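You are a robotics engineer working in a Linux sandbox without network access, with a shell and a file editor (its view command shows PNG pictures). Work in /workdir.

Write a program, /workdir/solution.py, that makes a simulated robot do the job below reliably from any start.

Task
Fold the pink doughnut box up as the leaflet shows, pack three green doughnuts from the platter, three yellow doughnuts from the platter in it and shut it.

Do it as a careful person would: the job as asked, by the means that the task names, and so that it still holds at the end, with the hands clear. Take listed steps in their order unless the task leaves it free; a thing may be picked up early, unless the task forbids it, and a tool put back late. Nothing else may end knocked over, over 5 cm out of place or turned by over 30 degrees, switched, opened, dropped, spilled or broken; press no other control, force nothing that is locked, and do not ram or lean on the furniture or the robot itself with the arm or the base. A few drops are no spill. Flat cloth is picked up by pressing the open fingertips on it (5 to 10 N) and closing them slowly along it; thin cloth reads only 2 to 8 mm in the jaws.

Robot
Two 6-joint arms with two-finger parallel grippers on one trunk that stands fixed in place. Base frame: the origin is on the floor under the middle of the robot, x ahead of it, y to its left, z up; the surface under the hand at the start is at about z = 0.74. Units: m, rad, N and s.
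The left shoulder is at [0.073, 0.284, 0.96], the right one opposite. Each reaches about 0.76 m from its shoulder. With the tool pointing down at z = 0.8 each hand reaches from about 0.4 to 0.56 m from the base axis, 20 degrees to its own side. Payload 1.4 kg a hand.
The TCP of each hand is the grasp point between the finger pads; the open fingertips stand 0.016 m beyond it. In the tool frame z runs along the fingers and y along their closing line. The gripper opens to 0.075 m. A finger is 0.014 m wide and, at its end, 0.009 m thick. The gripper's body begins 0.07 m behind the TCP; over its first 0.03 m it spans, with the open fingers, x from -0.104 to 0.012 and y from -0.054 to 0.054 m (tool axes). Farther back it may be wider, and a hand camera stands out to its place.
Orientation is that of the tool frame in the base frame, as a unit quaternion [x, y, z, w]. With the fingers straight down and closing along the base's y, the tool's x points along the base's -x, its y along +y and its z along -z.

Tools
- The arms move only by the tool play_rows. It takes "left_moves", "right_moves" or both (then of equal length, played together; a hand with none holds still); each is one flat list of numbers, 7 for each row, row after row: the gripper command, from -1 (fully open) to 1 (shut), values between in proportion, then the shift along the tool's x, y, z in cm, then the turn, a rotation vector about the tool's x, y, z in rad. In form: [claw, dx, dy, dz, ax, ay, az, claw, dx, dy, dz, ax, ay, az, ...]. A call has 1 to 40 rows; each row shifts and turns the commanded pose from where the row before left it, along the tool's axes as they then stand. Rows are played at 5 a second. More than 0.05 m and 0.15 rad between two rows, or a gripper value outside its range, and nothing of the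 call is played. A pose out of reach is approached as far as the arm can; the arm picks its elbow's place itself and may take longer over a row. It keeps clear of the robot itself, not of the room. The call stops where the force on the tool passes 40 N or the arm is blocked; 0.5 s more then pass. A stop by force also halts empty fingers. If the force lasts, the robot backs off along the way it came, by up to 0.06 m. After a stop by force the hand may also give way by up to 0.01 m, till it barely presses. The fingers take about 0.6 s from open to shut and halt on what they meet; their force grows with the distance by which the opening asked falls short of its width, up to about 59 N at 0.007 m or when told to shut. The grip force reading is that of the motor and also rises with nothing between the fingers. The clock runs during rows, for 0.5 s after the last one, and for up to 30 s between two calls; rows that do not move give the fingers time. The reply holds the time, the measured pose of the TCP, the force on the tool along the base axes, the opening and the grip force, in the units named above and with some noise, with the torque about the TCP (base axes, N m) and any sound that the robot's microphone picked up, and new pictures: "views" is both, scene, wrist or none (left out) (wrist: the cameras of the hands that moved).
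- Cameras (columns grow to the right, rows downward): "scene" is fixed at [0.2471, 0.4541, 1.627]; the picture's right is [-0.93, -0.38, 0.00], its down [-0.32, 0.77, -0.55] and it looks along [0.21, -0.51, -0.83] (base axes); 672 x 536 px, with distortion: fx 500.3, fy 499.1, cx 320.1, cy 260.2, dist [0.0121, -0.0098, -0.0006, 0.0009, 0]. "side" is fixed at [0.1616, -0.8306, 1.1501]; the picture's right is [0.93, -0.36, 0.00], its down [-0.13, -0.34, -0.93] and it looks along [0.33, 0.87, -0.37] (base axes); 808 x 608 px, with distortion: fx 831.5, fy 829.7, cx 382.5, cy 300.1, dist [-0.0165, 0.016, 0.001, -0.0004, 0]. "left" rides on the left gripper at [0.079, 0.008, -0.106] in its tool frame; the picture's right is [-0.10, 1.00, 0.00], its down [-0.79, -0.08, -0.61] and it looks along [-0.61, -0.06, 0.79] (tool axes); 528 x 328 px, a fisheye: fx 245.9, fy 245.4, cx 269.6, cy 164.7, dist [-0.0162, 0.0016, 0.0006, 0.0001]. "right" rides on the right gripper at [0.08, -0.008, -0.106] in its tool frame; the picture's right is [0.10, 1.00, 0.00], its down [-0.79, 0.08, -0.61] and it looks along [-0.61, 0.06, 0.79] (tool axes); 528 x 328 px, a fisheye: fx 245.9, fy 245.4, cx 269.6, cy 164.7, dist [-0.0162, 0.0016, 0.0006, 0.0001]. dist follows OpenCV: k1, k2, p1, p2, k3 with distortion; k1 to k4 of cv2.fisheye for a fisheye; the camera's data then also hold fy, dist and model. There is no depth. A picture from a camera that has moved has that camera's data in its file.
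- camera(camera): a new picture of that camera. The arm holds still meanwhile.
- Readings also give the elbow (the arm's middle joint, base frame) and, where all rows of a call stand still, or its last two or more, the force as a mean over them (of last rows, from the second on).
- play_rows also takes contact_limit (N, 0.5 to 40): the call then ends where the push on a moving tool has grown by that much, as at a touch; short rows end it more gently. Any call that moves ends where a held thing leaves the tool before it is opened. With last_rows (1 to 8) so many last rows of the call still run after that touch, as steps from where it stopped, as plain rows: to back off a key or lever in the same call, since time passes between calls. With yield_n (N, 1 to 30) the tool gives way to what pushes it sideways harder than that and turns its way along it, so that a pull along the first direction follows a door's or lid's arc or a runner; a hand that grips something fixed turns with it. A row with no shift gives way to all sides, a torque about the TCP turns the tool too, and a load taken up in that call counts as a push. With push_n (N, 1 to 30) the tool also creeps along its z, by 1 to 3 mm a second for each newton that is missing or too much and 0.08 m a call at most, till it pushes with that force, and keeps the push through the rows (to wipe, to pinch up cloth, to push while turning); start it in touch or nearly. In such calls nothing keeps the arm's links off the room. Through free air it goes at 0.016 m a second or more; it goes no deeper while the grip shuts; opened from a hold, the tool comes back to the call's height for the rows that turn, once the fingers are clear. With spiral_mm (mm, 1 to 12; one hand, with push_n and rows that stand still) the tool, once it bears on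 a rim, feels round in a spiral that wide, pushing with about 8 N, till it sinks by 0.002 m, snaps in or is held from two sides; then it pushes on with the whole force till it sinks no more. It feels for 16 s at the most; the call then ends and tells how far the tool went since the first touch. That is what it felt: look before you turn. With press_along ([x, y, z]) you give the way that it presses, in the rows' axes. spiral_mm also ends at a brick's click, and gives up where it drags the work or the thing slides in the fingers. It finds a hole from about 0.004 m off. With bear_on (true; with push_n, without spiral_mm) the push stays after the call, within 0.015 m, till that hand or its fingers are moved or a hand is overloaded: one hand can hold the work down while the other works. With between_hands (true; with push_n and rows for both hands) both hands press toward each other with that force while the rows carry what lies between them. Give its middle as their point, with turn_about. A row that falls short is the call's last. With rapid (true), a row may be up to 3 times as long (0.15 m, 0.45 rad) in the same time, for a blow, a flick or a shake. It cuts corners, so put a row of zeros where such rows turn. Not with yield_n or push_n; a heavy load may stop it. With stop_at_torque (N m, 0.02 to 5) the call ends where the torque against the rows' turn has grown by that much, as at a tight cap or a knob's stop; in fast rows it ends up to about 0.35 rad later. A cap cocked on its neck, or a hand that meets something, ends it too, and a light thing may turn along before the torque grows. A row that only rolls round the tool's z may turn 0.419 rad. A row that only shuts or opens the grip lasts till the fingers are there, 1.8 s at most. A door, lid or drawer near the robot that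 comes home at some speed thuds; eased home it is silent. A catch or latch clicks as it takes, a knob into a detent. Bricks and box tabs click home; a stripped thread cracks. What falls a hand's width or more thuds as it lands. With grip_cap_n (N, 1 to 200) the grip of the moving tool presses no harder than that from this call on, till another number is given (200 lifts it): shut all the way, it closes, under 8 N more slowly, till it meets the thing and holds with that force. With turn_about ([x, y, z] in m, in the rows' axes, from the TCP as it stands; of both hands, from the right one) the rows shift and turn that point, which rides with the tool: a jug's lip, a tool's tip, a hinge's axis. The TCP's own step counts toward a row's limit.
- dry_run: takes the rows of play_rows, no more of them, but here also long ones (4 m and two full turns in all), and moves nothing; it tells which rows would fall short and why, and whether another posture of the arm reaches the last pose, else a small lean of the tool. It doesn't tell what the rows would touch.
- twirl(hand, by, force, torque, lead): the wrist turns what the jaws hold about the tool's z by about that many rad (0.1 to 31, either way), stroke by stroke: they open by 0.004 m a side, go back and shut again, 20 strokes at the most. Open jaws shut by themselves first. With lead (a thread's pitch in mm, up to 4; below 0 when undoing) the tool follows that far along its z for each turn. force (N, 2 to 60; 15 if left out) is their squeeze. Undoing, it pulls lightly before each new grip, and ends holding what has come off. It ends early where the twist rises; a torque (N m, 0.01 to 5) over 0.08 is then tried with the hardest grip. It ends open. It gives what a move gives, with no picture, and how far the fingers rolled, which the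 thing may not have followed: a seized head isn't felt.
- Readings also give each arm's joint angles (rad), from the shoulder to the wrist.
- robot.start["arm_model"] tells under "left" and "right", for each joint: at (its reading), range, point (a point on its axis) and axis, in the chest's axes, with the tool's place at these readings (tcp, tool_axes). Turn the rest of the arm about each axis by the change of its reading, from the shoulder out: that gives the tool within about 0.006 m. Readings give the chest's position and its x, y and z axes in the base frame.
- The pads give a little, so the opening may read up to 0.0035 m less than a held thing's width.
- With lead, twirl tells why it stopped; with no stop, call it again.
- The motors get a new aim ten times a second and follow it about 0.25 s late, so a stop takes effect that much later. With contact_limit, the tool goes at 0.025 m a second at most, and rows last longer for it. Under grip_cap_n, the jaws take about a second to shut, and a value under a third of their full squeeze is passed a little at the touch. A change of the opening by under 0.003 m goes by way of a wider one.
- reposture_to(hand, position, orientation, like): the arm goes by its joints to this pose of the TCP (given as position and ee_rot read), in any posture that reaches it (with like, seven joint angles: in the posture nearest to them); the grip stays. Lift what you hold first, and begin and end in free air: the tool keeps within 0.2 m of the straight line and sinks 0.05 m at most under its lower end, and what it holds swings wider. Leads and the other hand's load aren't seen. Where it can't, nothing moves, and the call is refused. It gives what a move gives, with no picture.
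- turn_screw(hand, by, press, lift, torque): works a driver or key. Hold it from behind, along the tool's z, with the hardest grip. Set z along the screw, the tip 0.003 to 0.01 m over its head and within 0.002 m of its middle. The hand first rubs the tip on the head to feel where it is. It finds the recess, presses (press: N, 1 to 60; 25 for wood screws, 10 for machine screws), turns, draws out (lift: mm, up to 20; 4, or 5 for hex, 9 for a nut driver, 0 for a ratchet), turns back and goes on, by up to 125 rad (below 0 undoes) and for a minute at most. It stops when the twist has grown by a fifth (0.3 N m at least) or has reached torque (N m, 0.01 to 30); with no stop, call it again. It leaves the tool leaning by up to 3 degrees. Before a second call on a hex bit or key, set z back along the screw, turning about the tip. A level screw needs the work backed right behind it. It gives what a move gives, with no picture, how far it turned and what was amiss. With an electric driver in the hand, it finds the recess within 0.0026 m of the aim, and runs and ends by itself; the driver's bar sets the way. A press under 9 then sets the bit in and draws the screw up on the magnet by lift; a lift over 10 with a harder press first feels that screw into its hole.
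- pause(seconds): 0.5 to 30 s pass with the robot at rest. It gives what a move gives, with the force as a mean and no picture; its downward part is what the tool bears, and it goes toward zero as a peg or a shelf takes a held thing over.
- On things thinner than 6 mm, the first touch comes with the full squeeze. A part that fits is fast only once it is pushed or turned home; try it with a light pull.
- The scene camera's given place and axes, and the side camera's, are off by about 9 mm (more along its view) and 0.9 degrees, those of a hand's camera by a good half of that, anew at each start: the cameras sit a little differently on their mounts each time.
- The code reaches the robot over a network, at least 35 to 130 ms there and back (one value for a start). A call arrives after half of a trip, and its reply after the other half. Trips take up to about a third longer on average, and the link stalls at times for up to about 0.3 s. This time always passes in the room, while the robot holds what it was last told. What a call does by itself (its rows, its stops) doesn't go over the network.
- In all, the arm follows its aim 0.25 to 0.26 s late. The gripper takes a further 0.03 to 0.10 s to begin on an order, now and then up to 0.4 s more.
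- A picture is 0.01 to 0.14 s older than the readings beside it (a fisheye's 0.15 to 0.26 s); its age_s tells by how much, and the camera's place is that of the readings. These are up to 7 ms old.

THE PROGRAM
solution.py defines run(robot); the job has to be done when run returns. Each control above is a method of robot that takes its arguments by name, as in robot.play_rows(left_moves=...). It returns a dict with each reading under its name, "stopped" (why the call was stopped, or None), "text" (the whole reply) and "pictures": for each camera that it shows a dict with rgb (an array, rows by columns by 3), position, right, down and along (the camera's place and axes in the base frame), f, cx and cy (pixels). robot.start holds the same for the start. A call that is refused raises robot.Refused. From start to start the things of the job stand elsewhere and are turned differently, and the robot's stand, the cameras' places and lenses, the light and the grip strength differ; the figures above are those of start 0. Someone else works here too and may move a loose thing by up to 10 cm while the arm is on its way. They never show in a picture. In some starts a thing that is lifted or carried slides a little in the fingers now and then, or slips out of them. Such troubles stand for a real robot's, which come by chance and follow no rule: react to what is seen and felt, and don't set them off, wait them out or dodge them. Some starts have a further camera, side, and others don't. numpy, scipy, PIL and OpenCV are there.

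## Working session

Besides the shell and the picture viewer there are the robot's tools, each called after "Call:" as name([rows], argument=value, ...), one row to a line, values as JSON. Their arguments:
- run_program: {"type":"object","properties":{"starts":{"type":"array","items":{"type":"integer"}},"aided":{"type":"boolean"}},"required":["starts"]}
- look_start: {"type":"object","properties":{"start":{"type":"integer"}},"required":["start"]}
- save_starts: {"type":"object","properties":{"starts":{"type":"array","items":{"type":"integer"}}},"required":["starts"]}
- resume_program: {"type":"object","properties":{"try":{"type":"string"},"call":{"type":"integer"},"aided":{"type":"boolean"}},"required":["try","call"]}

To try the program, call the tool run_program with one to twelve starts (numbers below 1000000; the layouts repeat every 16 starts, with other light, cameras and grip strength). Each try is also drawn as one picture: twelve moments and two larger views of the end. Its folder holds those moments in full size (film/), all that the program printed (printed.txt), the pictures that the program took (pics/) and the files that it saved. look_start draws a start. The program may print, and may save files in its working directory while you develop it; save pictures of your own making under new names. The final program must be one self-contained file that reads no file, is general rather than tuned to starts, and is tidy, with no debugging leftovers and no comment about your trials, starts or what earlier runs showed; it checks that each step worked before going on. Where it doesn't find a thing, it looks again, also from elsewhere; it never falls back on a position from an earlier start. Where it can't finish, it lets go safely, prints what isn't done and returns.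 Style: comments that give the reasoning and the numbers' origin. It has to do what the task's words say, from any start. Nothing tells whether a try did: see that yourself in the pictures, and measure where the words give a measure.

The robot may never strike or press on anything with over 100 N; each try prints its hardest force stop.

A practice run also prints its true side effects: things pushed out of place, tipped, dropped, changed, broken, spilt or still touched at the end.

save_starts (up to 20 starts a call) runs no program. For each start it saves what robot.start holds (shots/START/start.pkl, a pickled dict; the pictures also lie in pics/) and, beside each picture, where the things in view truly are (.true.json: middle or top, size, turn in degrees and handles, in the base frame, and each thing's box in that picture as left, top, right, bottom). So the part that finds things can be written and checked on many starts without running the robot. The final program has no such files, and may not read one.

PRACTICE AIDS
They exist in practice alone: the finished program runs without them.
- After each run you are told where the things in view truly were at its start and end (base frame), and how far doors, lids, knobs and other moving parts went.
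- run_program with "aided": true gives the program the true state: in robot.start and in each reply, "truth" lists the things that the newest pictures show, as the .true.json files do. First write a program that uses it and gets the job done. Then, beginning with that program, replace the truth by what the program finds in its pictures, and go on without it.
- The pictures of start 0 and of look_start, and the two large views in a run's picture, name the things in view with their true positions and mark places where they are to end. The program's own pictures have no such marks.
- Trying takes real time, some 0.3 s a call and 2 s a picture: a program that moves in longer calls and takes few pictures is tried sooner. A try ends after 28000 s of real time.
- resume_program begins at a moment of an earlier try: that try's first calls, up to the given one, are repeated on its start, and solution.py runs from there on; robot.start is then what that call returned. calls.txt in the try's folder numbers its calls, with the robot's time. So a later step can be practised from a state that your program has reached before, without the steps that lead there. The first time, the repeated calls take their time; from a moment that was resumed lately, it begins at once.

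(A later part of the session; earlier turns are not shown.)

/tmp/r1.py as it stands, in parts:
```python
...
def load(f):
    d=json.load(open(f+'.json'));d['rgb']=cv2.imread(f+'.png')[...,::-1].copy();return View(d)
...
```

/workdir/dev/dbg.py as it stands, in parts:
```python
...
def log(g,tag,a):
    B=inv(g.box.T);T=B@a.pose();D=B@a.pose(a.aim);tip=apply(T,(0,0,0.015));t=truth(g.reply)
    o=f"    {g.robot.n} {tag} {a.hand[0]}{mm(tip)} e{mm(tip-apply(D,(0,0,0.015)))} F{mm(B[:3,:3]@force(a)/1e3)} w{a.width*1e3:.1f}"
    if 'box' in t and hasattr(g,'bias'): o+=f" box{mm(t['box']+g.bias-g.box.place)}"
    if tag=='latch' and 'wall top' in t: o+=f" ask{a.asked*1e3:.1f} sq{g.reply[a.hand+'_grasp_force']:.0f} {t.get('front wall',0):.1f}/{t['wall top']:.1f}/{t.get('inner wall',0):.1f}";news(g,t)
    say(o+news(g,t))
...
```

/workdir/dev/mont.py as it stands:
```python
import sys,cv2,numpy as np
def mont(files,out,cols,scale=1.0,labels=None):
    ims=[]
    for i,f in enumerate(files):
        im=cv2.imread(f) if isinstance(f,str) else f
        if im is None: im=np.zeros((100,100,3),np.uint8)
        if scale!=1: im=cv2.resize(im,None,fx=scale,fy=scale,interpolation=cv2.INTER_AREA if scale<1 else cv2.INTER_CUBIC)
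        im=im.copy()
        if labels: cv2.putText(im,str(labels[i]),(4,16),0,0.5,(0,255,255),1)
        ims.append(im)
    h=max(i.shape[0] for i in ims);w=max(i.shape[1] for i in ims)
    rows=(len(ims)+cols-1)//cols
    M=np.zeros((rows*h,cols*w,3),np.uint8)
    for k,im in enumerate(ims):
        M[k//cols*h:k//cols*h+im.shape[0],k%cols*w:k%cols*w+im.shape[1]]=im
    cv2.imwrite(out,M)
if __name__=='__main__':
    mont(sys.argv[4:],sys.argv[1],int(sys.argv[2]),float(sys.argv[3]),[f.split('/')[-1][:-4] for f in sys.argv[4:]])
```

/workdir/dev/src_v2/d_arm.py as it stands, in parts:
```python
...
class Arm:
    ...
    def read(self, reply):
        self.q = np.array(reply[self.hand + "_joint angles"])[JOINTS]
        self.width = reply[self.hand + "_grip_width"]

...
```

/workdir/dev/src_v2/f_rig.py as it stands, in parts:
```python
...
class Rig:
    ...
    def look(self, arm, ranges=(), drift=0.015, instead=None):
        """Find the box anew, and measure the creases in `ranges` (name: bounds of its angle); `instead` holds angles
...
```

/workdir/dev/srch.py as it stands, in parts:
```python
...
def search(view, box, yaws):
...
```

View /workdir/runs/100_start332/film.png

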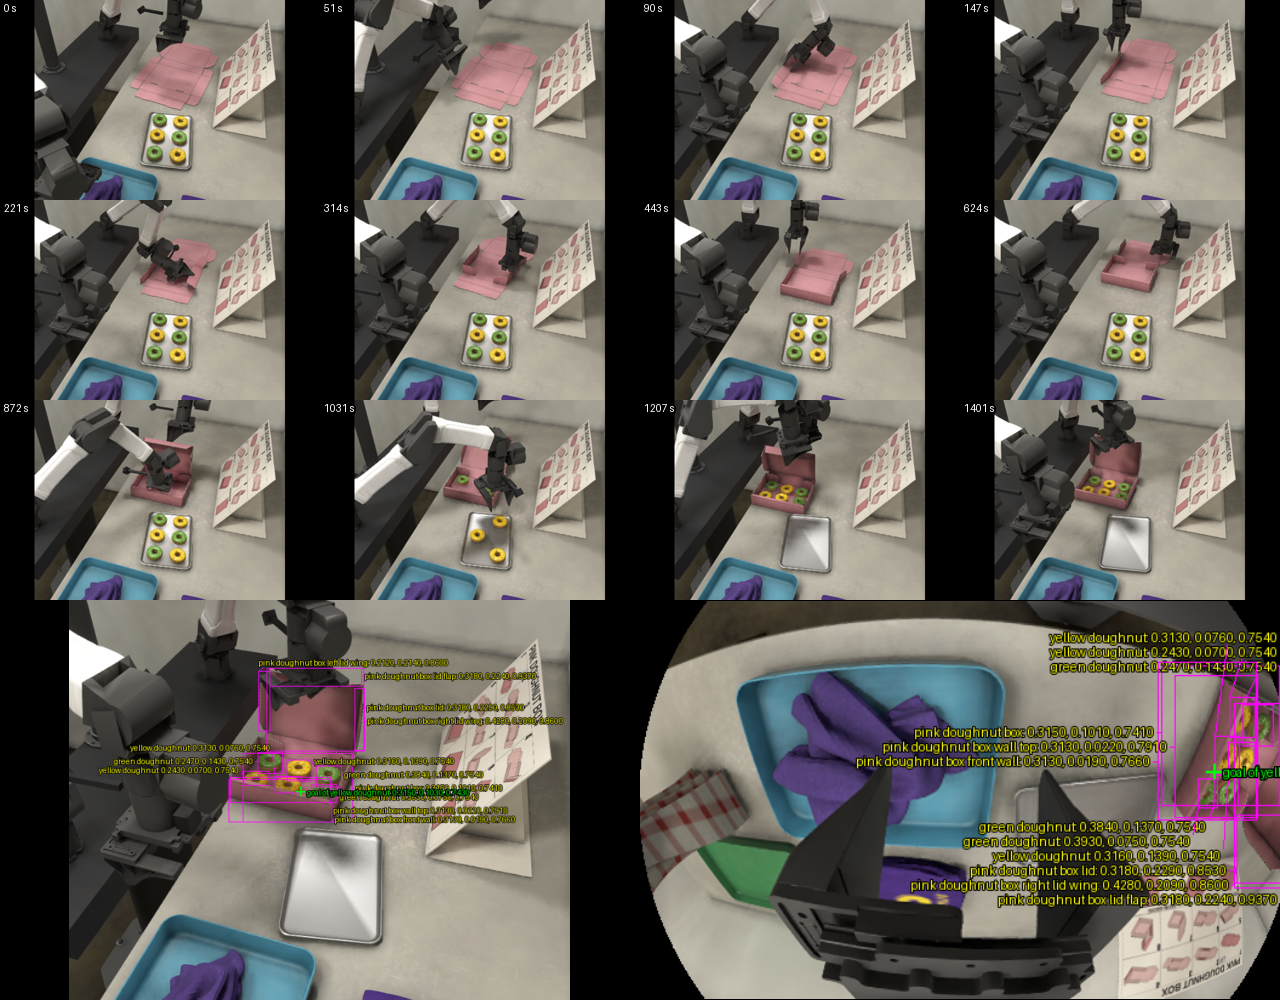

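```bash
cd /workdir; cat dev/lk.py | head -40; cd runs/100_start332; python3 ../../dev/lk.py look293.pkl look307.pkl look308.pkl look309.pkl 2>&1 | tail; cat ../../src/f_rig.py
```

```text
"""overlay of the model on saved look pictures: lk.py file..."""
import sys,pickle,cv2,numpy as np,glob
sys.path.insert(0,'dev')
from mont import mont
exec(''.join(open(f).read() for f in sorted(glob.glob('src/[a-y]_*.py'))))
np.set_printoptions(precision=3,suppress=True,linewidth=170)
def load(f):
    d=pickle.load(open(f,'rb'));rgb=cv2.imdecode(d['pic']['rgb'],1);v=View(dict(d['pic'],rgb=rgb));v.T=d['T']
    b=Box(d['place'],d['z']);b.angle=dict(d['angle']);return d,v,b
def draw(v,b):
    im=cv2.resize(v.rgb[...,::-1].copy(),None,fx=1.5,fy=1.5);o=Outline(v,v.T,b,3)
    for u in v.project(b.edge_points()): cv2.circle(im,tuple(int(x*1.5+.25) for x in u),1,(255,128,0),-1)
    for u in o.uv: cv2.circle(im,tuple(int(x*1.5+.25) for x in u),1,(0,255,0),-1)
    return im
if __name__=='__main__':
    ims=[]
    for f in sys.argv[1:]:
        d,v,b=load(f);n,sh,db=follow(v,b,d['loose'],d['ranges'],d['drift']);print(f,round(sh,2),n.place,d['truth'].get('box'),d['bias'],{k:(round(n.angle[k]),d['truth'].get(k)) for k in {**d['loose'],**d['ranges']}},db.get('lid'))
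        ims.append(draw(v,n))
    mont(ims,'/tmp/m.png',2,1.0,[f[5:] for f in sys.argv[1:]])
Traceback (most recent call last):
  File "/workdir/runs/100_start332/../../dev/lk.py", line 18, in <module>
    d,v,b=load(f);n,sh,db=follow(v,b,d['loose'],d['ranges'],d['drift']);print(f,round(sh,2),n.place,d['truth'].get('box'),d['bias'],{k:(round(n.angle[k]),d['truth'].get(k)) for k in {**d['loose'],**d['ranges']}},db.get('lid'))
          ~~~~^^^
  File "/workdir/runs/100_start332/../../dev/lk.py", line 8, in load
    d=pickle.load(open(f,'rb'));rgb=cv2.imdecode(d['pic']['rgb'],1);v=View(dict(d['pic'],rgb=rgb));v.T=d['T']
                                                                      ^^^^
NameError: name 'View' is not defined


# ----------------------------------------------------------------------------- the robot as a whole

class Rig:
    """Both arms with their cameras, and what is known of the box, the doughnuts and the table."""

    def __init__(self, robot):
        self.robot, self.reply = robot, robot.start
        self.left, self.right = Arm("left", robot.start), Arm("right", robot.start)
        self.box = self.room = None
        self.locked = set()  # creases that other panels hold fast
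        self.doughnuts, self.failed_grips, self.clicks = [], [], 0
        self.halted_at = None  # the row in which the last stop came, if the moving hand itself had met nothing

    # ---- moving

    def take(self, reply):
        self.reply = reply
        self.left.read(reply)
        self.right.read(reply)
        self.clicks += sum(line.count("click") for line in reply["text"].splitlines() if line.startswith("heard"))

    def send(self, rows, rest=0, picture=False, **options):
        """Play rows (per arm), then stand still for `rest` rows. True if all of them were played."""
        # The arm swings out for a second, and a hand camera's picture is a quarter of a second old.
        count = max(len(r) for r in rows.values()) + max(rest, 5 * picture)
        for arm, own in rows.items():
            own += [[1 - 2 * arm.asked / OPEN] + [0] * 6] * (count - len(own))
        for first in range(0, count, 40):
            moves = {arm.hand + "_moves": [float(x) for row in own[first:first + 40] for x in row] for arm, own in rows.items()}
            self.take(self.robot.play_rows(**moves, views="wrist" if picture and first + 40 >= count else "none", **options))
            text, stopped = self.reply["text"], self.reply["stopped"]
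            if stopped or "as far as the arm can" in text:
                # A stop resets the commands of both arms, so one that was holding the box down has to press anew.
                halted = (self.left, self.right) if stopped else tuple(rows)
                pressing = {arm: (arm.aim, arm.wrench) for arm in halted if arm not in rows and arm.wrench.any()}
                for arm in halted:
                    arm.restart()
                    arm.adrift = True
                for arm, push in pressing.items():
                    self.send({arm: arm.row(*push)})
                row = re.search(r"row (\d+) \((\w+) hand\)", text)
                harmless = row and ("left the tool" in text or getattr(self, row.group(2)) in pressing)
                self.halted_at = first + int(row.group(1)) if harmless else None
                return False
        return True

    def resync(self, arm):
        """Rows are relative, and a stop leaves the command known only roughly: in free air, name it outright.
        There the arm ends within a centimetre of its aim, so a wider miss also means that the command has shifted."""
        if arm.adrift or gap(arm.pose(), arm.pose(arm.aim)) > 0.016:
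            T = arm.chain(arm.command)[0]
            try:
                self.take(self.robot.reposture_to(hand=arm.hand, position=T[:3, 3].tolist(), like=np.insert(arm.q, 2, 0).tolist(),
                                                  orientation=Rotation.from_matrix(T[:3, :3]).as_quat().tolist()))
            except self.robot.Refused:
                return
            arm.aim, arm.lead, arm.adrift = arm.q.copy(), np.zeros(6), False

    def move(self, arm, steps, pace=0.012, **options):
        return self.send({arm: arm.rows_along(steps, pace)}, **options)

    def squeeze(self, arm, steps, pace=0.012, **options):
        """Like move, for card that is meant to give way between the jaws. The robot takes that for a slip,
        and the jolt may startle the hand that holds the box down: go on after either stop."""
        for _ in range(6):
            parts = [arm.rows_along([step], pace) for step in steps]
            if self.send({arm: sum(parts, [])}, **options):
                return True
            if not self.halted_at:
                break
            steps = steps[min(np.searchsorted(np.cumsum([len(part) for part in parts]), self.halted_at), len(steps) - 1):]
        return False

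    def goto(self, arm, step, **options):
        """Through free air to the step's pose, over whatever of the box is in the way."""
        self.resync(arm)
        arm.asked = step.width
        A, B = arm.pose(arm.aim), step.T
        way = [arm.solve(B)[0]]
        if self.box is not None and gap(A, pose((*B[:2, 3], A[2, 3]), B[:3, :3])) > 0.045:
            edges = self.box.edge_points()
            passed = np.linalg.norm(edges[:, None, :2] - np.linspace(A[:2, 3], B[:2, 3], 12), axis=-1).min(1) < 0.11
            top = max(self.box.z + 0.11, edges[passed, 2].max(initial=0) + 0.05)
            way = [arm.solve(pose((*T[:2, 3], top), T[:3, :3]), q)[0] for T, q in ((A, arm.aim), (B, way[0])) if T[2, 3] < top - 0.01] + way
        return self.send({arm: [row for q in way for row in arm.rows_to(q)]}, **options)

    def park(self, arm):
        """Out of the other arm's way, and clear of the box and the platter."""
        spot = (0.27, 0.47, 0.97) if arm is self.left else (0.27, -0.34, 0.94)
        if np.linalg.norm(arm.tips() - spot) > 0.04:
            self.goto(arm, Step(placed(spot, hand_down(0)), OPEN))

    def approach(self, arm, step):
        """Go to a stroke's first step and look from there."""
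        before = self.box
        if not self.goto(arm, step, picture=True):
            raise Again
        stayed = self.look(arm)
        if gap(before.T, self.box.T) > 0.025 or not (stayed or self.goto(arm, step)):
            raise Again

    def withdraw(self, arm, steps, finished=True, **options):
        """Play a stroke's way out; from its nearest step, if the stroke was not finished."""
        first = 0 if finished else int(np.argmin([gap(arm.pose(), step.T) for step in steps]))
        if not self.move(arm, steps[first:], pace=0.02, picture=True, **options):
            self.let_go(arm)

    def let_go(self, arm):
        """Loosen the jaws, draw the fingers back and lift them."""
        T = arm.pose()
        back = T @ pose((0, 0, -0.03))
        self.move(arm, [Step(T, min(OPEN, arm.width + 0.015))], rest=3, grip_cap_n=200)
        self.move(arm, [Step(back), Step(pose(0.06 * UP) @ back)])

    # ---- looking

    def view(self, arm):
        """A hand camera's picture, with the camera where calibration puts it."""
        if arm.hand not in (self.reply.get("pictures") or {}):
            self.reply = dict(self.reply, **self.robot.camera(camera=arm.hand))
        view = View(self.reply["pictures"][arm.hand])
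        view.T, view.arm, view.q, view.width = arm.camera(arm.q), arm, arm.q.copy(), arm.width
        return view

    def lookout(self, arm, spot, turn=0.0, height=0.14):
        """A step that puts the hand over the spot, or as near to that as the arm reaches with ease.
        The camera then sees clear of the fingers from 0.08 m before the spot to as far beyond it, and widely to both sides."""
        base = arm.points[0, :2]
        heading = np.degrees(np.arctan2(*(spot[:2] - base)[::-1]))
        p = base + unit(spot[:2] - base) * np.clip(np.linalg.norm(spot[:2] - base), 0.27, 0.48)
        width = arm.asked if arm.holds_doughnut() else OPEN
        return Step(placed((*p, max(spot[2], self.box.z) + height), hand_down(heading + turn)), width)

    def look(self, arm, ranges=(), drift=0.015, instead=None):
        """Find the box anew, and measure the creases in `ranges` (name: bounds of its angle); `instead` holds angles
        that it may have sprung to. True if that worked from where the hand is, False if it had to look from elsewhere."""
        ranges = dict(ranges)
        loose = {name: 8 if "ear" in name else 4 for name, a in self.box.angle.items() if abs(a) > 3 and name not in self.locked}
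        panel = next(iter(ranges), "bottom")
        spot = apply(self.box.frames()[panel], PANELS[panel].outline.mean(0))
        for other in (None, (0, 0.12), (70, 0.14), (-70, 0.14), (0, 0.21)):
            if other:
                self.goto(arm, self.lookout(arm, spot, *other), picture=True)
            view = self.view(arm)
            box, share, doubt = follow(view, self.box, loose, ranges, drift)
            if instead:
                sprung = follow(view, self.box.copy(angles=instead), {**loose, **dict.fromkeys(instead, 12)}, ranges, drift)
                box, share, doubt = max((box, share, doubt), sprung, key=lambda found: found[1])
            # Close up, a few edges may fit in a wrong place too: a big jump needs a good fit, or a view from farther off.
            sure = share > (0.5 if other or gap(box.T, self.box.T) < 0.025 else 0.75)
            if sure and all(doubt[name] < 5 for name in ranges):
                self.shift_box(box)
                return not other
        raise Failed("the box could not be made out")

    def shift_box(self, box):
        """What lies in the box has gone along with it."""
        for doughnut in packed(self):
            doughnut.place = apply(self.box.motion(box.place), doughnut.place)
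        self.box = box

    def see_doughnuts(self, view):
        """Bring the list of doughnuts up to date: one that should show in this picture but doesn't has gone."""
        found, eye = find_doughnuts(view, self.box.z + MIDDLE), view.T[:3, 3]
        turns = np.arange(0, 360, 30)
        for known in self.doughnuts:
            ring = known.place + 0.02 * np.c_[cos(turns), sin(turns), 0 * turns] + 0.008 * UP
            shows = (view.sample(view.light, view.project(ring)) > view.dark).all()
            shows &= (first_hit(self.box.frames(), eye, unit(ring - eye)) > np.linalg.norm(ring - eye, axis=1)).all()
            shows &= np.linalg.norm((known.place - eye)[:2]) < eye[2] - known.place[2]
            if not shows and all(np.linalg.norm(d.place - known.place) > 0.04 for d in found):
                found.append(known)
        self.doughnuts = found

    # ---- calibration

    def calibrate(self):
        """Find the blank and use it as a target: its outline tells where a hand camera truly is.
        Returns the pictures taken, or None if they disagree, as when the blank was moved meanwhile."""
        left, right = self.left, self.right
        self.box, self.sightings = None, []
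        self.send({left: left.rows_to(left.solve(placed((0.27, 0.3, 0.94), hand_down(0)))[0]),
                   right: right.rows_to(right.solve(placed((0.27, -0.34, 0.94), hand_down(0)))[0])})
        for y in (0.2, 0.35, 0.05):
            self.goto(left, Step(placed((0.27, y, 0.95), hand_down(0)), OPEN), picture=True)
            view = self.view(left)
            place, match = search_box(view, Box((0.4, 0.2, 0)), np.radians(np.arange(-180, 180, 4)))
            if match > 0.4:
                self.box = Box(place)
                if self.sight(view):
                    break
        else:
            return None
        # Heading of the camera, distance and height of the fingertips from the spot looked at, lean and its heading.
        for arm, plan in ((left, ((60, 0.10, 0.15, 20, 120), (100, 0.12, 0.10, 0, 0), (10, 0.05, 0.08, 30, 0),
                                  (-50, 0.10, 0.14, 25, -120), (-85, 0.14, 0.10, 0, 0), (-20, -0.03, 0.12, 10, 30))),
                          (right, ((70, 0.27, 0.17, 5, 40), (110, 0.20, 0.10, 30, 130), (50, 0.20, 0.12, 30, 10),
                                   (90, 0.16, 0.08, 10, 50)))):
            for heading, distance, height, lean, towards in plan:
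                spot = apply(self.box.T, (0, 0.06 if arm is left else 0, height))
                p = spot - distance * np.array([cos(heading), sin(heading), 0])
                offset = p[:2] - arm.points[0, :2]
                p[:2] = arm.points[0, :2] + unit(offset) * np.clip(np.linalg.norm(offset), 0.24, 0.46)
                p[0] = np.clip(p[0], 0.27, self.box.place[0] + 0.06)
                self.goto(arm, Step(placed(p, hand_down(heading, lean, towards)), OPEN), picture=True)
                self.sight(self.view(arm))
            self.park(arm)
        views = [sighting[0] for sighting, misfit in zip(self.sightings, self.misfits) if misfit < 3]
        if sum(v.arm is left for v in views) < 5 or sum(v.arm is right for v in views) < 3:
            return None
        for view in views:
            view.T = view.arm.camera(view.q)
        return views

    def sight(self, view):
        """Add a picture of the flat blank to the calibration and fit that anew."""
        T, doubt, share = locate_camera(view, self.box)
        if share < 0.6:
            trial = self.box.copy(search_box(view, self.box, self.box.place[2] + np.radians(np.arange(-48, 49, 4)))[0])
            T, doubt, share = locate_camera(view, trial)
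            T = self.box.T @ inv(trial.T) @ T
        if share < 0.6:
            return False
        arm = view.arm
        tips = np.array([(0.0059, side * (view.width / 2 + 0.0016), 0.0149) for side in (-1, 1)])  # their visible ends
        seen = view.fingertips(view.project(tips, arm.mount))
        # The arm model itself is good to about a millimetre and 0.2 degrees.
        weight = np.linalg.cholesky(np.linalg.inv(doubt + np.diag([0.0007] * 3 + [0.003] * 3) ** 2)).T
        self.sightings.append((view, inv(self.box.T) @ T, weight, arm.weight(view.q), tips, seen))
        arms = (self.left, self.right)

        def misfit(x):
            fitted = {a: TYPICAL + SPREAD * x[4 + 18 * k:22 + 18 * k] for k, a in enumerate(arms)}
            blank, out = on_table(*x[:3], TABLE + 0.003 * x[3]), [x[3:]]
            for v, measured, w, load, ends, pixels in self.sightings:
                f = fitted[v.arm]
                mount = v.arm.mount @ nudge(f[12:])
                off = inv(blank @ measured) @ v.arm.chain(v.q + f[:6] + f[6:12] * load)[0] @ mount
                out += [w @ np.r_[off[:3, 3], rotvec(off[:3, :3])], np.nan_to_num(v.project(ends, mount) - pixels).ravel() / 0.7]
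            return np.concatenate(out)

        x = np.r_[self.box.place, (self.box.z - TABLE) / 0.003, np.concatenate([(a.fitted - TYPICAL) / SPREAD for a in arms])]
        for softness in (100, 10, 3, 2):
            r, J = jacobian(misfit, x)
            w = 1 / (1 + (r / softness) ** 2)
            x = x - np.linalg.solve(J.T @ (J * w[:, None]), J.T @ (w * r))
        self.box.place, self.box.z = x[:3], TABLE + 0.003 * x[3]
        for k, a in enumerate(arms):
            a.fitted = TYPICAL + SPREAD * x[4 + 18 * k:22 + 18 * k]
        self.misfits = np.sqrt((misfit(x)[37:].reshape(-1, 10)[:, :6] ** 2).mean(1))
        return True
```

```bash
cd /workdir; R=runs/100_start332; python3 dev/lk.py $R/look293.pkl $R/look307.pkl $R/look308.pkl $R/look316.pkl $R/look334.pkl $R/look349.pkl 2>&1 | tail -8 | cut -c1-400; cat exp/x.py; cat build.sh; ls dev exp
```

```text
runs/100_start332/look293.pkl 0.89 [0.338 0.133 0.003] [ 0.343  0.125 -0.017] [-0.003  0.009  0.041] {'back wall': (37, None), 'lid flap': (72, 74.7), 'far wing': (82, None), 'far back ear': (90, None), 'near wing': (87, None), 'near back ear': (82, None)} None
runs/100_start332/look307.pkl 0.46 [ 0.344  0.094 -0.012] [ 0.345  0.079 -0.017] [-0.003  0.009  0.041] {'back wall': (44, 46.6), 'lid': (26, 20.9), 'lid flap': (72, 74.6), 'far wing': (83, 76.5), 'far back ear': (90, None), 'near wing': (92, 84.8), 'near back ear': (83, 85.7)} 2.2236181940755357
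runs/100_start332/look308.pkl 0.0 [0.338 0.133 0.003] [0.311 0.065 0.017] [-0.003  0.009  0.041] {'back wall': (45, 60.2), 'lid': (55, 61.3), 'lid flap': (72, 74.6), 'far wing': (82, 76.5), 'far back ear': (90, 87.0), 'near wing': (87, 84.8), 'near back ear': (82, 87.1)} 8
runs/100_start332/look316.pkl 0.78 [0.315 0.077 0.036] [0.316 0.067 0.   ] [-0.003  0.009  0.041] {'back wall': (90, None), 'lid': (19, 44.2), 'lid flap': (74, 83.4), 'far wing': (84, 76.5), 'far back ear': (85, None), 'near wing': (91, None), 'near back ear': (86, None)} 2.7243434038631613
runs/100_start332/look334.pkl 0.74 [0.319 0.07  0.024] [0.315 0.068 0.   ] [-0.003  0.009  0.041] {'back wall': (41, 44.8), 'lid': (34, 31.0), 'lid flap': (73, 75.2), 'far wing': (81, 76.5), 'far back ear': (86, None), 'near wing': (91, 84.7), 'near back ear': (86, 85.5)} 1.9217165800113074
runs/100_start332/look349.pkl 0.31 [ 0.337  0.105 -0.014] [ 0.336  0.096 -0.052] [-0.003  0.009  0.041] {'back wall': (48, 48.7), 'lid': (33, 32.4), 'lid flap': (75, 75.0), 'far wing': (75, 71.9), 'far back ear': (89, None), 'near wing': (88, 84.7), 'near back ear': (86, 85.9)} 2.1292667055414856
OVERRIDE=False;PEEK=set();FORCES={'pinch'}
def run(robot):
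    g=drive(robot)
#!/bin/bash
# build.sh exp.py -> solution.py with debug layer ; build.sh -> final
cd /workdir
if [ -n "$1" ]; then cat src/[a-y]_*.py dev/dbg.py $1 > solution.py; else cat src/[a-z]_*.py > solution.py; fi
python3 -m py_compile solution.py
dev:
__pycache__
calp.pkl
cam.py
d1.py
dbg.py
e1.py
e2.py
e3.py
ev.py
evalpack.py
f2.txt
feas.py
feas2.py
final_v1.py
fing.py
fit0.py
fit1.py
fit2.py
fit3.py
har.py
lay.py
layouts.py
ld.py
lib.py
lk.py
m.py
mock.py
mock2.py
mock3.py
mont.py
n1.py
orth2.py
ortho.py
pin.py
r1.py
r2.py
rand.sh
sil.py
sil2.py
src_old
src_v1
src_v2
srch.py
sub.py
sumlog.py
t1.py
t2.py
t3.py
t4.py
t5.py
t6.py
z.py

exp:
cal.py
common.py
common8.py
e1.py
e10.py
e2.py
e3.py
e4.py
e5.py
e6.py
e7.py
e8.py
e9.py
old_common.py
r.py
x.py
y.py
z.py
```

View /tmp/m.png

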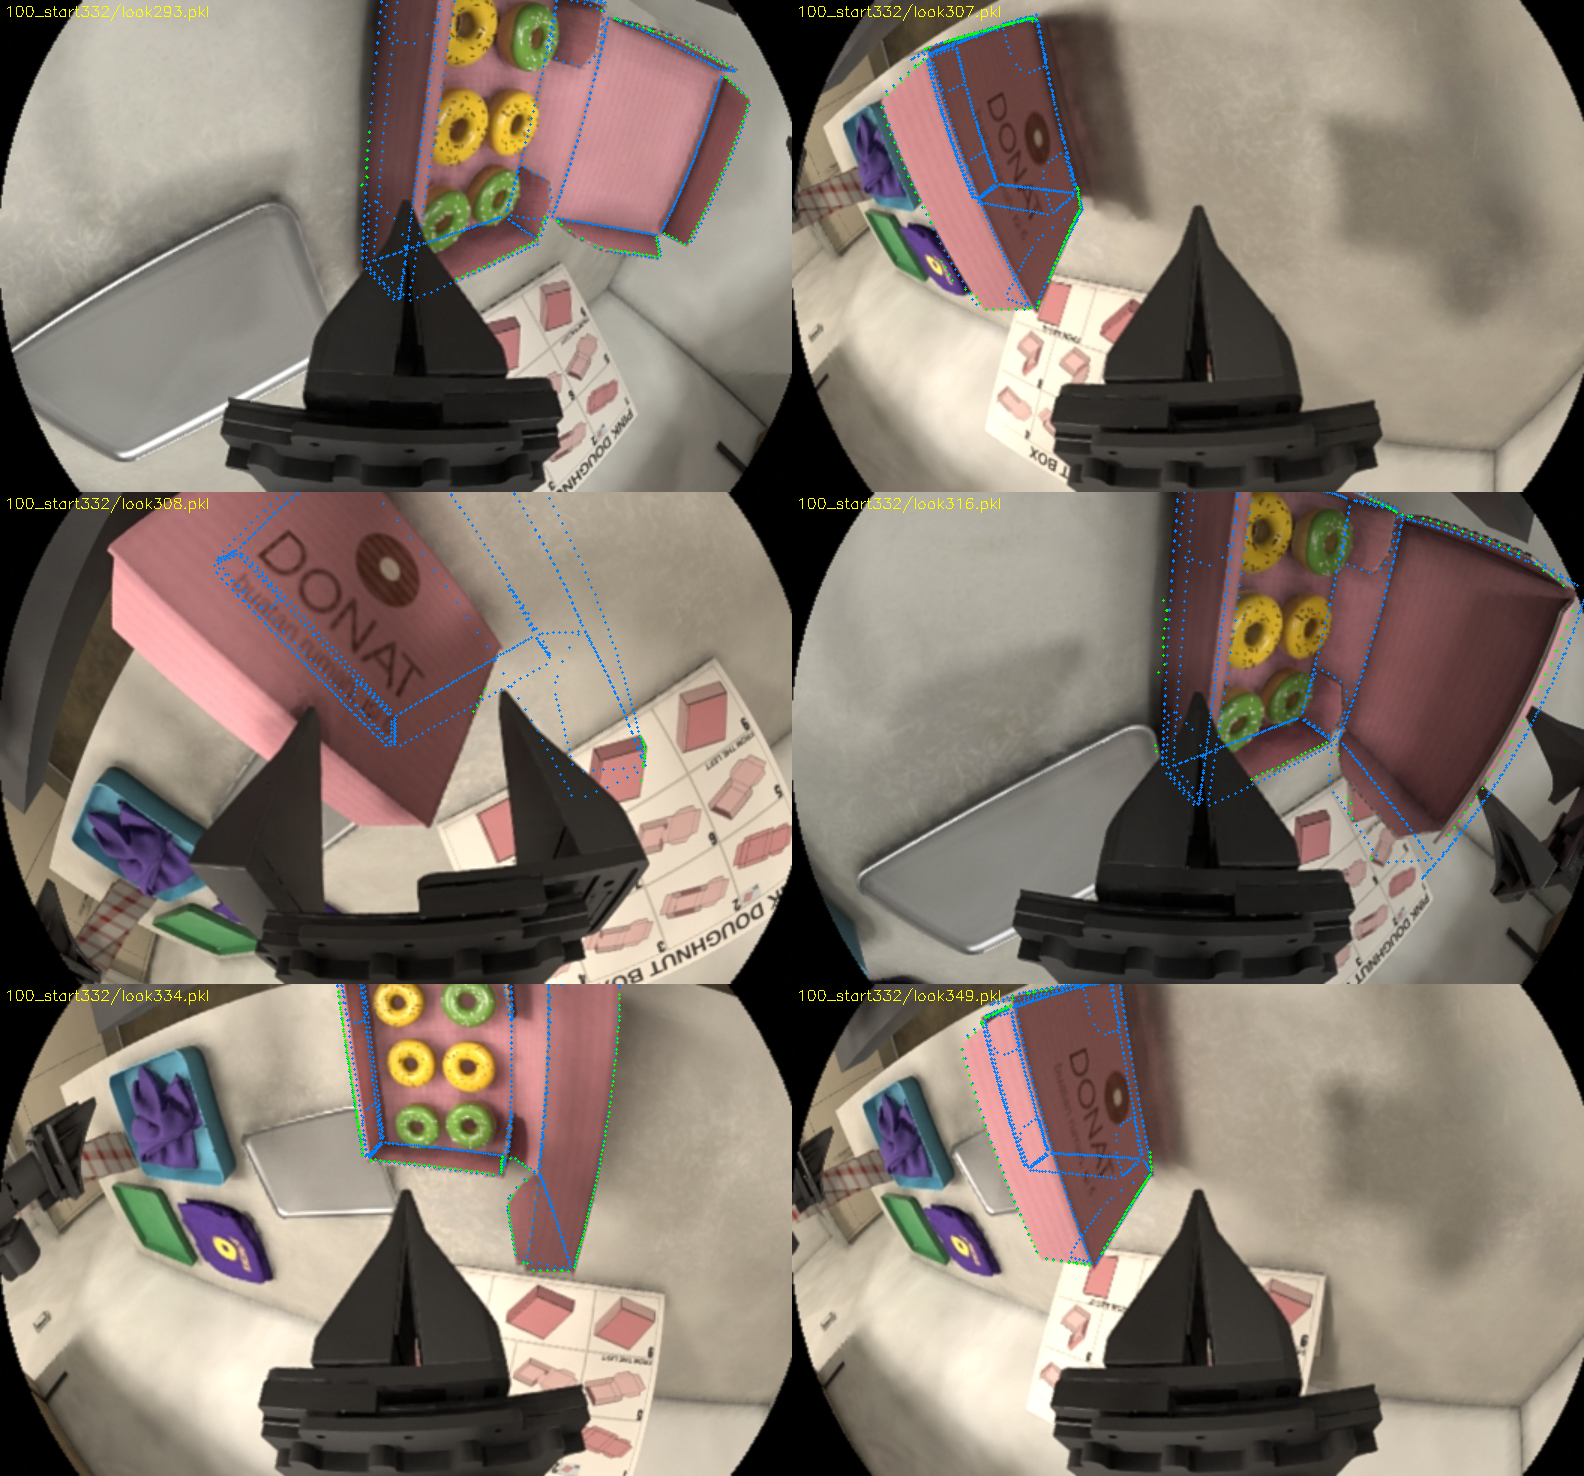

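```bash
cd /workdir; cat > /tmp/w.py <<'E'
import glob,pickle,re,os
for d in sorted(glob.glob('runs/0[6-9]*_*')+glob.glob('runs/1*_*')):
    if not os.path.exists(d+'/log.txt'): continue
    t=open(d+'/log.txt').read()
    if ' shut ' not in t: continue
    m=re.search(r'DONE 8 pack call (\d+)',t)
    c=int(m.group(1)) if m else 0
    before={};after={};est={}
    for f in sorted(glob.glob(d+'/look*.pkl')):
        k=int(re.search(r'look(\d+)',f).group(1))
        if c and k<c-130: continue
        p=pickle.load(open(f,'rb'))
        for n in ('near wing','far wing','lid flap','lid','back wall','far back ear','near back ear'):
            v=p['truth'].get(n)
            if v is not None: (before if k<=c+3 else after)[n]=v
            if k<=c+3: est[n]=round(p['angle'][n])
    g=lambda D,ns:' '.join(str(D.get(n,'-')) for n in ns)
    print(d[5:],t.count(' shut '),'before',g(before,('near wing','far wing','lid flap','near back ear','far back ear')),'est',g(est,('near wing','far wing')),'| after',g(after,('near wing','far wing','lid flap','back wall','lid')))
E
python3 /tmp/w.py; cat src/b_box.py
```

```text
080_start110 2 before - - - - - est - - | after - - - - -
081_start101 9 before 82.4 83.3 77.0 84.6 84.0 est 84 84 | after 87.9 - 88.1 - 92.1
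082_start97 9 before 82.4 83.0 77.1 84.3 84.2 est 83 82 | after 87.9 - 88.3 - 92.0
082_start99 9 before 81.6 82.6 76.7 83.9 83.8 est 83 82 | after 87.9 - 88.3 - 92.0
085_start114 1 before 82.6 83.0 76.5 83.8 83.3 est 84 82 | after - 87.9 88.1 - 92.2
085_start118 1 before 82.4 81.4 76.6 84.7 83.8 est 84 83 | after 87.9 - 88.2 - 92.1
085_start120 2 before 81.0 83.0 76.8 85.3 84.2 est 82 83 | after 74.9 82.9 77.0 44.2 20.5
085_start123 1 before 82.4 83.3 76.5 84.4 84.5 est 83 83 | after 87.9 - 88.4 - 91.9
085_start126 2 before 81.9 83.0 76.5 85.1 84.2 est 83 83 | after 75.3 82.9 76.9 41.2 20.6
085_start127 1 before 82.0 82.9 76.6 84.8 83.9 est 83 82 | after 74.9 82.8 75.4 54.8 23.4
086_start135 9 before 84.9 86.4 75.7 84.4 83.9 est 86 87 | after 87.8 - 88.1 - 91.3
086_start138 9 before 84.5 86.2 75.3 84.6 84.4 est 84 88 | after 87.8 - 88.2 - 92.1
086_start142 9 before 85.0 85.7 75.3 85.6 84.4 est 89 85 | after 87.9 - 87.9 - 92.4
086_start143 9 before 85.2 83.9 75.2 84.6 84.2 est 86 84 | after 87.8 - 88.3 - 92.0
086_start148 9 before 87.6 88.4 75.8 83.6 82.6 est 90 88 | after 87.9 - 87.8 - 91.7
086_start152 9 before 87.3 86.6 75.7 83.5 83.3 est 89 87 | after 87.8 - 87.7 - 91.8
086_start153 9 before 87.3 88.5 75.3 84.6 83.4 est 89 89 | after 87.8 - 87.6 - 91.9
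086_start156 9 before 87.3 85.4 75.2 85.2 84.1 est 88 85 | after 87.8 - 87.6 - 91.9
086_start157 9 before 87.9 86.9 75.3 84.7 84.1 est 82 87 | after 87.9 - 87.7 - 91.9
087_start160 1 before 87.9 83.7 75.2 84.9 83.9 est 88 83 | after 87.9 - 84.9 87.6 94.9
087_start161 1 before 85.0 86.4 75.9 83.9 84.0 est 86 89 | after 87.9 - 87.9 - 92.3
087_start162 1 before 85.1 85.9 75.1 83.7 83.7 est 86 86 | after 87.9 - 88.3 - 92.0
087_start163 1 before 85.4 86.1 75.4 84.3 83.7 est 87 87 | after 87.9 - 88.0 - 92.3
087_start165 1 before 85.0 86.0 75.6 84.5 84.2 est 88 86 | after 87.9 - 87.7 - 92.5
087_start166 1 before 86.7 85.2 75.6 84.5 84.3 est 90 84 | after 87.9 - 88.2 - 92.1
087_start175 1 before 84.9 85.7 75.7 84.7 85.5 est 85 86 | after 87.9 - 88.3 - 92.0
087_start191 1 before 85.0 85.1 75.5 85.3 85.6 est 86 85 | after 87.9 - 88.0 - 92.2
090_start164 1 before 84.9 83.7 75.2 84.0 84.0 est 86 88 | after 87.9 - 87.8 - 92.4
090_start167 1 before 85.1 85.5 75.3 83.7 83.9 est 86 85 | after 87.9 - 88.2 - 92.1
090_start169 1 before 85.0 83.4 75.6 84.4 83.6 est 80 83 | after 87.9 - 87.9 - 92.3
090_start170 1 before 84.4 86.1 75.2 84.5 84.3 est 82 84 | after 87.9 - 88.0 - 92.3
090_start172 1 before 85.4 86.5 75.7 84.3 83.8 est 86 87 | after 87.8 - 87.9 - 92.3
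090_start173 1 before 85.0 86.9 75.4 85.2 84.0 est 85 90 | after 87.9 - 87.7 - 92.5
090_start179 1 before 84.9 85.8 75.3 84.3 83.7 est 86 87 | after - 87.9 88.3 - 92.0
090_start187 1 before 84.7 86.0 75.2 83.9 84.0 est 85 84 | after 87.8 - 87.7 - 92.5
090_start192 4 before 86.7 80.7 75.2 83.9 85.0 est 88 80 | after 86.6 74.8 75.0 46.5 21.4
090_start203 1 before 85.4 86.2 75.3 84.3 84.2 est 86 85 | after 87.9 - 87.9 - 92.4
090_start208 4 before 87.4 77.4 75.9 84.7 83.3 est 89 79 | after 87.3 74.7 75.7 46.5 21.4
091_start177 1 before 84.9 86.0 75.2 84.1 84.1 est 86 89 | after 87.9 - 88.3 - 92.0
091_start180 1 before 84.6 85.7 75.0 84.2 83.8 est 86 87 | after 87.9 - 88.3 - 92.0
091_start196 1 before 84.8 86.2 75.5 83.9 83.6 est 88 90 | after 87.9 - 87.9 - 92.4
091_start200 4 before 85.3 86.1 75.8 84.5 84.1 est 86 86 | after 87.9 - 87.1 - 93.0
091_start202 1 before 84.8 85.7 75.2 84.8 84.4 est 86 85 | after 87.9 - 88.3 - 92.0
091_start206 1 before 85.4 85.8 75.4 85.5 84.5 est 86 87 | after 87.9 - 87.7 - 92.5
091_start207 1 before 85.9 86.0 75.4 84.0 85.6 est 87 87 | after 87.8 - 87.8 - 92.2
091_start240 1 before 87.0 85.9 75.0 85.3 84.7 est 89 86 | after 87.8 - 87.4 87.4 92.2
093_start181 1 before 84.8 86.0 75.0 84.5 84.0 est 86 86 | after 87.9 - 87.8 - 92.4
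093_start184 1 before 84.6 85.7 75.1 83.6 84.0 est 85 87 | after 87.8 - 88.1 - 92.1
093_start200 1 before 84.7 85.6 74.8 83.3 83.2 est 86 86 | after 87.9 - 88.3 - 92.0
093_start217 1 before 84.4 86.1 75.3 83.8 83.8 est 86 89 | after 87.9 - 87.9 - 92.3
093_start224 1 before 85.3 85.4 75.3 85.2 85.1 est 88 87 | after 87.9 - 87.7 - 92.5
093_start255 1 before 84.6 86.0 75.3 84.3 85.5 est 84 88 | after 87.9 - 88.1 - 92.1
093_start257 4 before 84.4 86.1 75.3 83.1 81.8 est 86 92 | after 73.4 71.6 75.2 39.8 30.3
093_start261 1 before 84.3 86.2 75.4 84.2 84.1 est 85 87 | after 87.9 - 87.9 - 92.3
094_start258 1 before 84.7 86.1 75.0 84.4 84.4 est 86 83 | after 87.9 - 87.7 - 92.5
094_start259 1 before 84.8 85.0 75.3 84.9 84.3 est 85 84 | after 87.9 - 88.1 - 92.1
094_start260 1 before 84.7 85.9 75.3 84.5 84.1 est 85 83 | after 87.9 - 88.2 - 92.0
094_start262 1 before 85.2 86.4 75.3 84.2 84.5 est 88 84 | after 87.9 - 87.9 - 92.4
094_start263 1 before 84.7 86.1 75.0 84.2 84.2 est 85 84 | after 87.8 - 87.6 - 92.5
094_start264 1 before 84.7 85.6 75.2 84.4 84.4 est 85 85 | after 87.9 - 87.8 - 92.4
094_start266 1 before 84.8 86.1 74.7 84.7 84.9 est 86 87 | after 87.9 - 87.8 - 92.4
094_start271 1 before 84.8 85.7 74.9 85.0 86.1 est 85 84 | after 87.8 - 88.2 - 92.1
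094_start272 1 before 84.3 85.6 74.8 83.4 83.5 est 87 85 | after 87.9 - 88.3 - 92.0
094_start273 1 before 84.7 86.0 74.9 83.9 84.9 est 85 85 | after 87.9 - 88.2 - 92.0
096_start1001 1 before 84.7 86.0 75.3 83.7 84.6 est 85 85 | after 87.9 - 88.3 - 92.0
096_start1003 1 before 84.6 86.1 74.9 84.4 84.4 est 87 86 | after 87.8 - 88.2 - 92.1
096_start1008 1 before 85.2 85.1 74.5 84.5 85.2 est 89 85 | after 87.9 - 87.8 - 92.4
096_start288 1 before 86.4 85.6 75.1 84.4 84.8 est 88 86 | after 87.9 - 85.4 88.0 94.4
097_start304 1 before 86.3 85.4 74.6 85.3 85.9 est 87 87 | after 87.9 - 86.4 88.9 93.6
097_start305 1 before 84.6 86.0 74.6 84.4 84.5 est 85 86 | after 87.8 - 88.2 - 92.1
097_start307 1 before 84.7 85.8 75.1 84.7 86.1 est 85 85 | after 87.8 - 88.2 - 92.1
097_start308 1 before 84.8 86.1 75.0 84.7 84.7 est 85 87 | after 87.9 - 88.3 - 92.0
097_start309 1 before 84.0 85.4 75.0 85.1 86.1 est 85 85 | after 87.9 - 87.9 - 92.3
097_start312 1 before 84.3 85.9 74.5 84.2 85.4 est 85 84 | after 87.9 - 87.8 - 92.4
097_start314 1 before 84.9 85.8 75.0 84.8 85.4 est 86 87 | after 87.8 - 88.3 - 92.0
097_start316 1 before 84.4 86.0 74.8 84.3 86.3 est 86 88 | after 87.8 - 87.9 - 92.2
097_start317 1 before 84.2 85.5 74.9 84.6 84.6 est 85 84 | after 87.9 - 88.3 - 92.0
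099_start310 1 before 84.1 86.4 74.4 85.0 86.8 est 86 86 | after 87.8 - 88.3 - 92.0
099_start313 1 before 84.6 86.1 75.2 85.1 84.4 est 86 86 | after 87.9 - 87.9 - 92.4
099_start319 1 before 84.8 85.0 74.3 85.2 85.5 est 86 84 | after 87.9 - 88.2 - 92.1
099_start320 1 before 86.8 85.0 75.1 85.1 85.6 est 88 86 | after 87.9 - 85.0 87.7 94.8
099_start321 1 before 84.7 86.0 74.9 84.5 86.0 est 85 84 | after 87.9 - 88.1 - 92.2
099_start322 1 before 84.7 85.9 75.1 84.8 85.2 est 86 88 | after - 87.8 88.1 - 92.1
099_start323 1 before 84.7 86.1 74.9 84.8 84.4 est 85 84 | after 87.8 - 87.7 - 92.5
099_start325 1 before 84.4 85.8 75.0 84.8 84.6 est 85 86 | after 87.9 - 88.1 - 92.2
099_start328 1 before 84.7 85.9 75.0 84.5 85.3 est 85 85 | after 87.8 - 88.2 90.0 92.1
099_start331 1 before 84.7 85.8 74.9 84.5 86.1 est 85 84 | after 87.8 - 88.2 - 92.1
100_start324 1 before 84.6 86.0 75.3 84.6 84.3 est 88 87 | after 87.9 - 88.2 - 92.1
100_start327 1 before 84.5 86.0 75.0 84.9 86.3 est 86 86 | after 87.8 - 88.3 - 92.0
100_start329 1 before 84.6 86.0 74.8 85.5 84.7 est 85 85 | after 87.9 - 88.3 - 92.0
100_start330 1 before 84.7 85.8 74.8 84.9 84.3 est 86 87 | after 87.9 - 88.0 - 92.3
100_start332 4 before 84.8 84.4 74.7 84.9 86.3 est 85 83 | after 84.7 71.9 75.1 66.8 31.9
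100_start333 1 before 84.3 85.7 75.7 85.0 85.6 est 86 87 | after 87.9 - 87.8 - 92.4
100_start334 1 before 85.1 85.5 74.8 85.5 85.8 est 87 85 | after - - 88.3 90.4 92.1
100_start335 1 before 84.5 85.7 75.0 85.4 85.6 est 85 85 | after 87.9 - 87.7 - 92.5
100_start336 1 before 86.4 85.5 74.7 85.4 85.1 est 90 86 | after 87.9 - 85.0 87.7 94.8
100_start337 1 before 84.8 86.3 74.5 84.4 84.4 est 85 86 | after 87.9 - 88.2 - 92.1
100_start341 1 before 84.7 86.1 75.2 85.3 84.6 est 86 87 | after 87.8 - 87.9 - 92.2
100_start344 1 before 85.0 85.8 74.7 84.1 86.2 est 85 84 | after 87.8 - 88.3 - 92.0
# ----------------------------------------------------------------------------- the box
# Box frame: origin on the table under the middle of the bottom, y towards the lid, x to the far side.
# All sizes were measured on pictures of the flat blank. The card is 3 mm thick and hinges at half of that.

CARD = 0.003


def mirrored(half):
    return half + [(-x, y) for x, y in half[::-1]]


def panel_table():
    """name: (parent, a point of the hinge, direction from the hinge out along the panel, outline)."""
    table = {
        "bottom": (None, (0, 0), (0, 1), mirrored([(0.109, -0.082), (0.109, 0.081)])),
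        "front wall": ("bottom", (0, -0.082), (0, -1), mirrored([(0.108, -0.131), (0.108, -0.082)])),
        "wall top": ("front wall", (0, -0.131), (0, -1), mirrored([(0.106, -0.138), (0.107, -0.131)])),
        "inner wall": ("wall top", (0, -0.138), (0, -1), mirrored([(0.1032, -0.1832), (0.106, -0.138)])),
        "back wall": ("bottom", (0, 0.081), (0, 1), mirrored([(0.108, 0.081), (0.108, 0.131)])),
        "lid": ("back wall", (0, 0.131), (0, 1), mirrored([(0.104, 0.131), (0.104, 0.283)])),
        "lid flap": ("lid", (0, 0.283), (0, 1), mirrored([(0.1003, 0.283), (0.0879, 0.3255)])),
    }
    ear = [(0.110, 0.079), (0.155, 0.079), (0.155, 0.1178), (0.1455, 0.1364), (0.110, 0.1364)]
    wing = [(0.104, 0.133), (0.1161, 0.1404), (0.127, 0.1515), (0.1367, 0.1657), (0.1453, 0.1833),
            (0.1453, 0.2622), (0.104, 0.2787)]
    side = [(0.109, -0.078), (0.1577, -0.078), (0.1577, 0.078), (0.109, 0.078)]
    for name, sx in (("far", 1), ("near", -1)):
        table[name + " side"] = ("bottom", (sx * 0.109, 0), (sx, 0), [(sx * x, y) for x, y in side[::sx]])
        table[name + " wing"] = ("lid", (sx * 0.104, 0.22), (sx, 0), [(sx * x, y) for x, y in wing[::sx]])
        for end, sy in (("front", -1), ("back", 1)):
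            table[f"{name} {end} ear"] = (name + " side", (sx * 0.132, sy * 0.079), (0, sy),
                                          [(sx * x, sy * y) for x, y in ear[::sx * sy]])
    return table


class Panel:
    def __init__(self, parent, hinge, out, outline):
        self.parent = parent
        self.hinge = np.array([*hinge, CARD / 2])
        self.out = np.array([*out, 0.0])
        self.axis = np.cross(self.out, UP)  # a positive turn about it raises the panel
        self.outline = np.array([(x, y, CARD / 2) for x, y in outline])  # anticlockwise
        self.normals = unit(np.cross(np.roll(self.outline, -1, 0) - self.outline, UP))
        self.length = ((self.outline - self.hinge) @ self.out).max()
        # Points for the edge search, every 6 mm, leaving out the corners.
        points, normals = [], []
        for a, b, n in zip(self.outline, np.roll(self.outline, -1, 0), self.normals):
            size = np.linalg.norm(b - a)
            count = int((size - 0.006) / 0.006)
            for k in range(count):
                points.append(a + (b - a) * (0.003 + (k + 0.5) / count * (size - 0.006)) / size)
                normals.append(n)
        self.points, self.point_normals = np.array(points), np.array(normals)

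    def beyond(self, P):
        """How far points in the blank's plane lie outside the outline."""
        return (P @ self.normals.T - (self.outline * self.normals).sum(1)).max(-1)


PANELS = {name: Panel(*entry) for name, entry in panel_table().items()}
HINGES = [name for name in PANELS if name != "bottom"]
# Which of each panel's points lie on a cut edge rather than on a crease.
CUT = {name: np.all([other.beyond(p.points) > 0.0012 for key, other in PANELS.items()
                     if key == p.parent or other.parent == name], axis=0) for name, p in PANELS.items()}


class Box:
    """What is known of the box: its place on the table and each crease's angle (degrees, 0 = flat)."""

    def __init__(self, place, z=TABLE):
        self.place = np.array(place, float)  # x, y, yaw
        self.z = z
        self.angle = dict.fromkeys(HINGES, 0.0)

    def copy(self, place=None, angles=()):
        twin = Box(self.place if place is None else place, self.z)
        twin.angle = {**self.angle, **dict(angles)}
        return twin

    @property
    def yaw(self):
        return np.degrees(self.place[2])

    @property
    def T(self):
        return on_table(*self.place, self.z)

    def frames(self):
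        """For each panel the pose that carries its points from the flat blank to the world."""
        frames = {"bottom": self.T}
        for name in HINGES:
            p = PANELS[name]
            frames[name] = frames[p.parent] @ turn_about(p.hinge, p.axis, np.radians(self.angle[name]))
        return frames

    def motion(self, place):
        """What carries the box to that place."""
        return on_table(*place, self.z) @ inv(self.T)

    def edge_points(self):
        frames = self.frames()
        return np.concatenate([apply(frames[name], p.points) for name, p in PANELS.items()])

    def clearance(self, P):
        """Distance of each point from the card."""
        frames, out = self.frames(), []
        for name, p in PANELS.items():
            local = apply(inv(frames[name]), P)
            out.append(np.hypot(np.maximum(p.beyond(local), 0), local[..., 2] - CARD / 2))
        return np.min(out, axis=0) - CARD / 2


def first_hit(frames, eye, rays):
    """Distance along each ray to the nearest panel, inf if there is none."""
    best = np.full(len(rays), np.inf)
    for name, p in PANELS.items():
        back = inv(frames[name])
        o, d = apply(back, eye), rays @ back[:3, :3].T
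        t = (CARD / 2 - o[2]) / np.where(np.abs(d[:, 2]) < 1e-9, 1e-9, d[:, 2])
        hit = (p.beyond(o + t[:, None] * d) < 0.0005) & (t > 0) & (t < best)
        best[hit] = t[hit]
    return best
```

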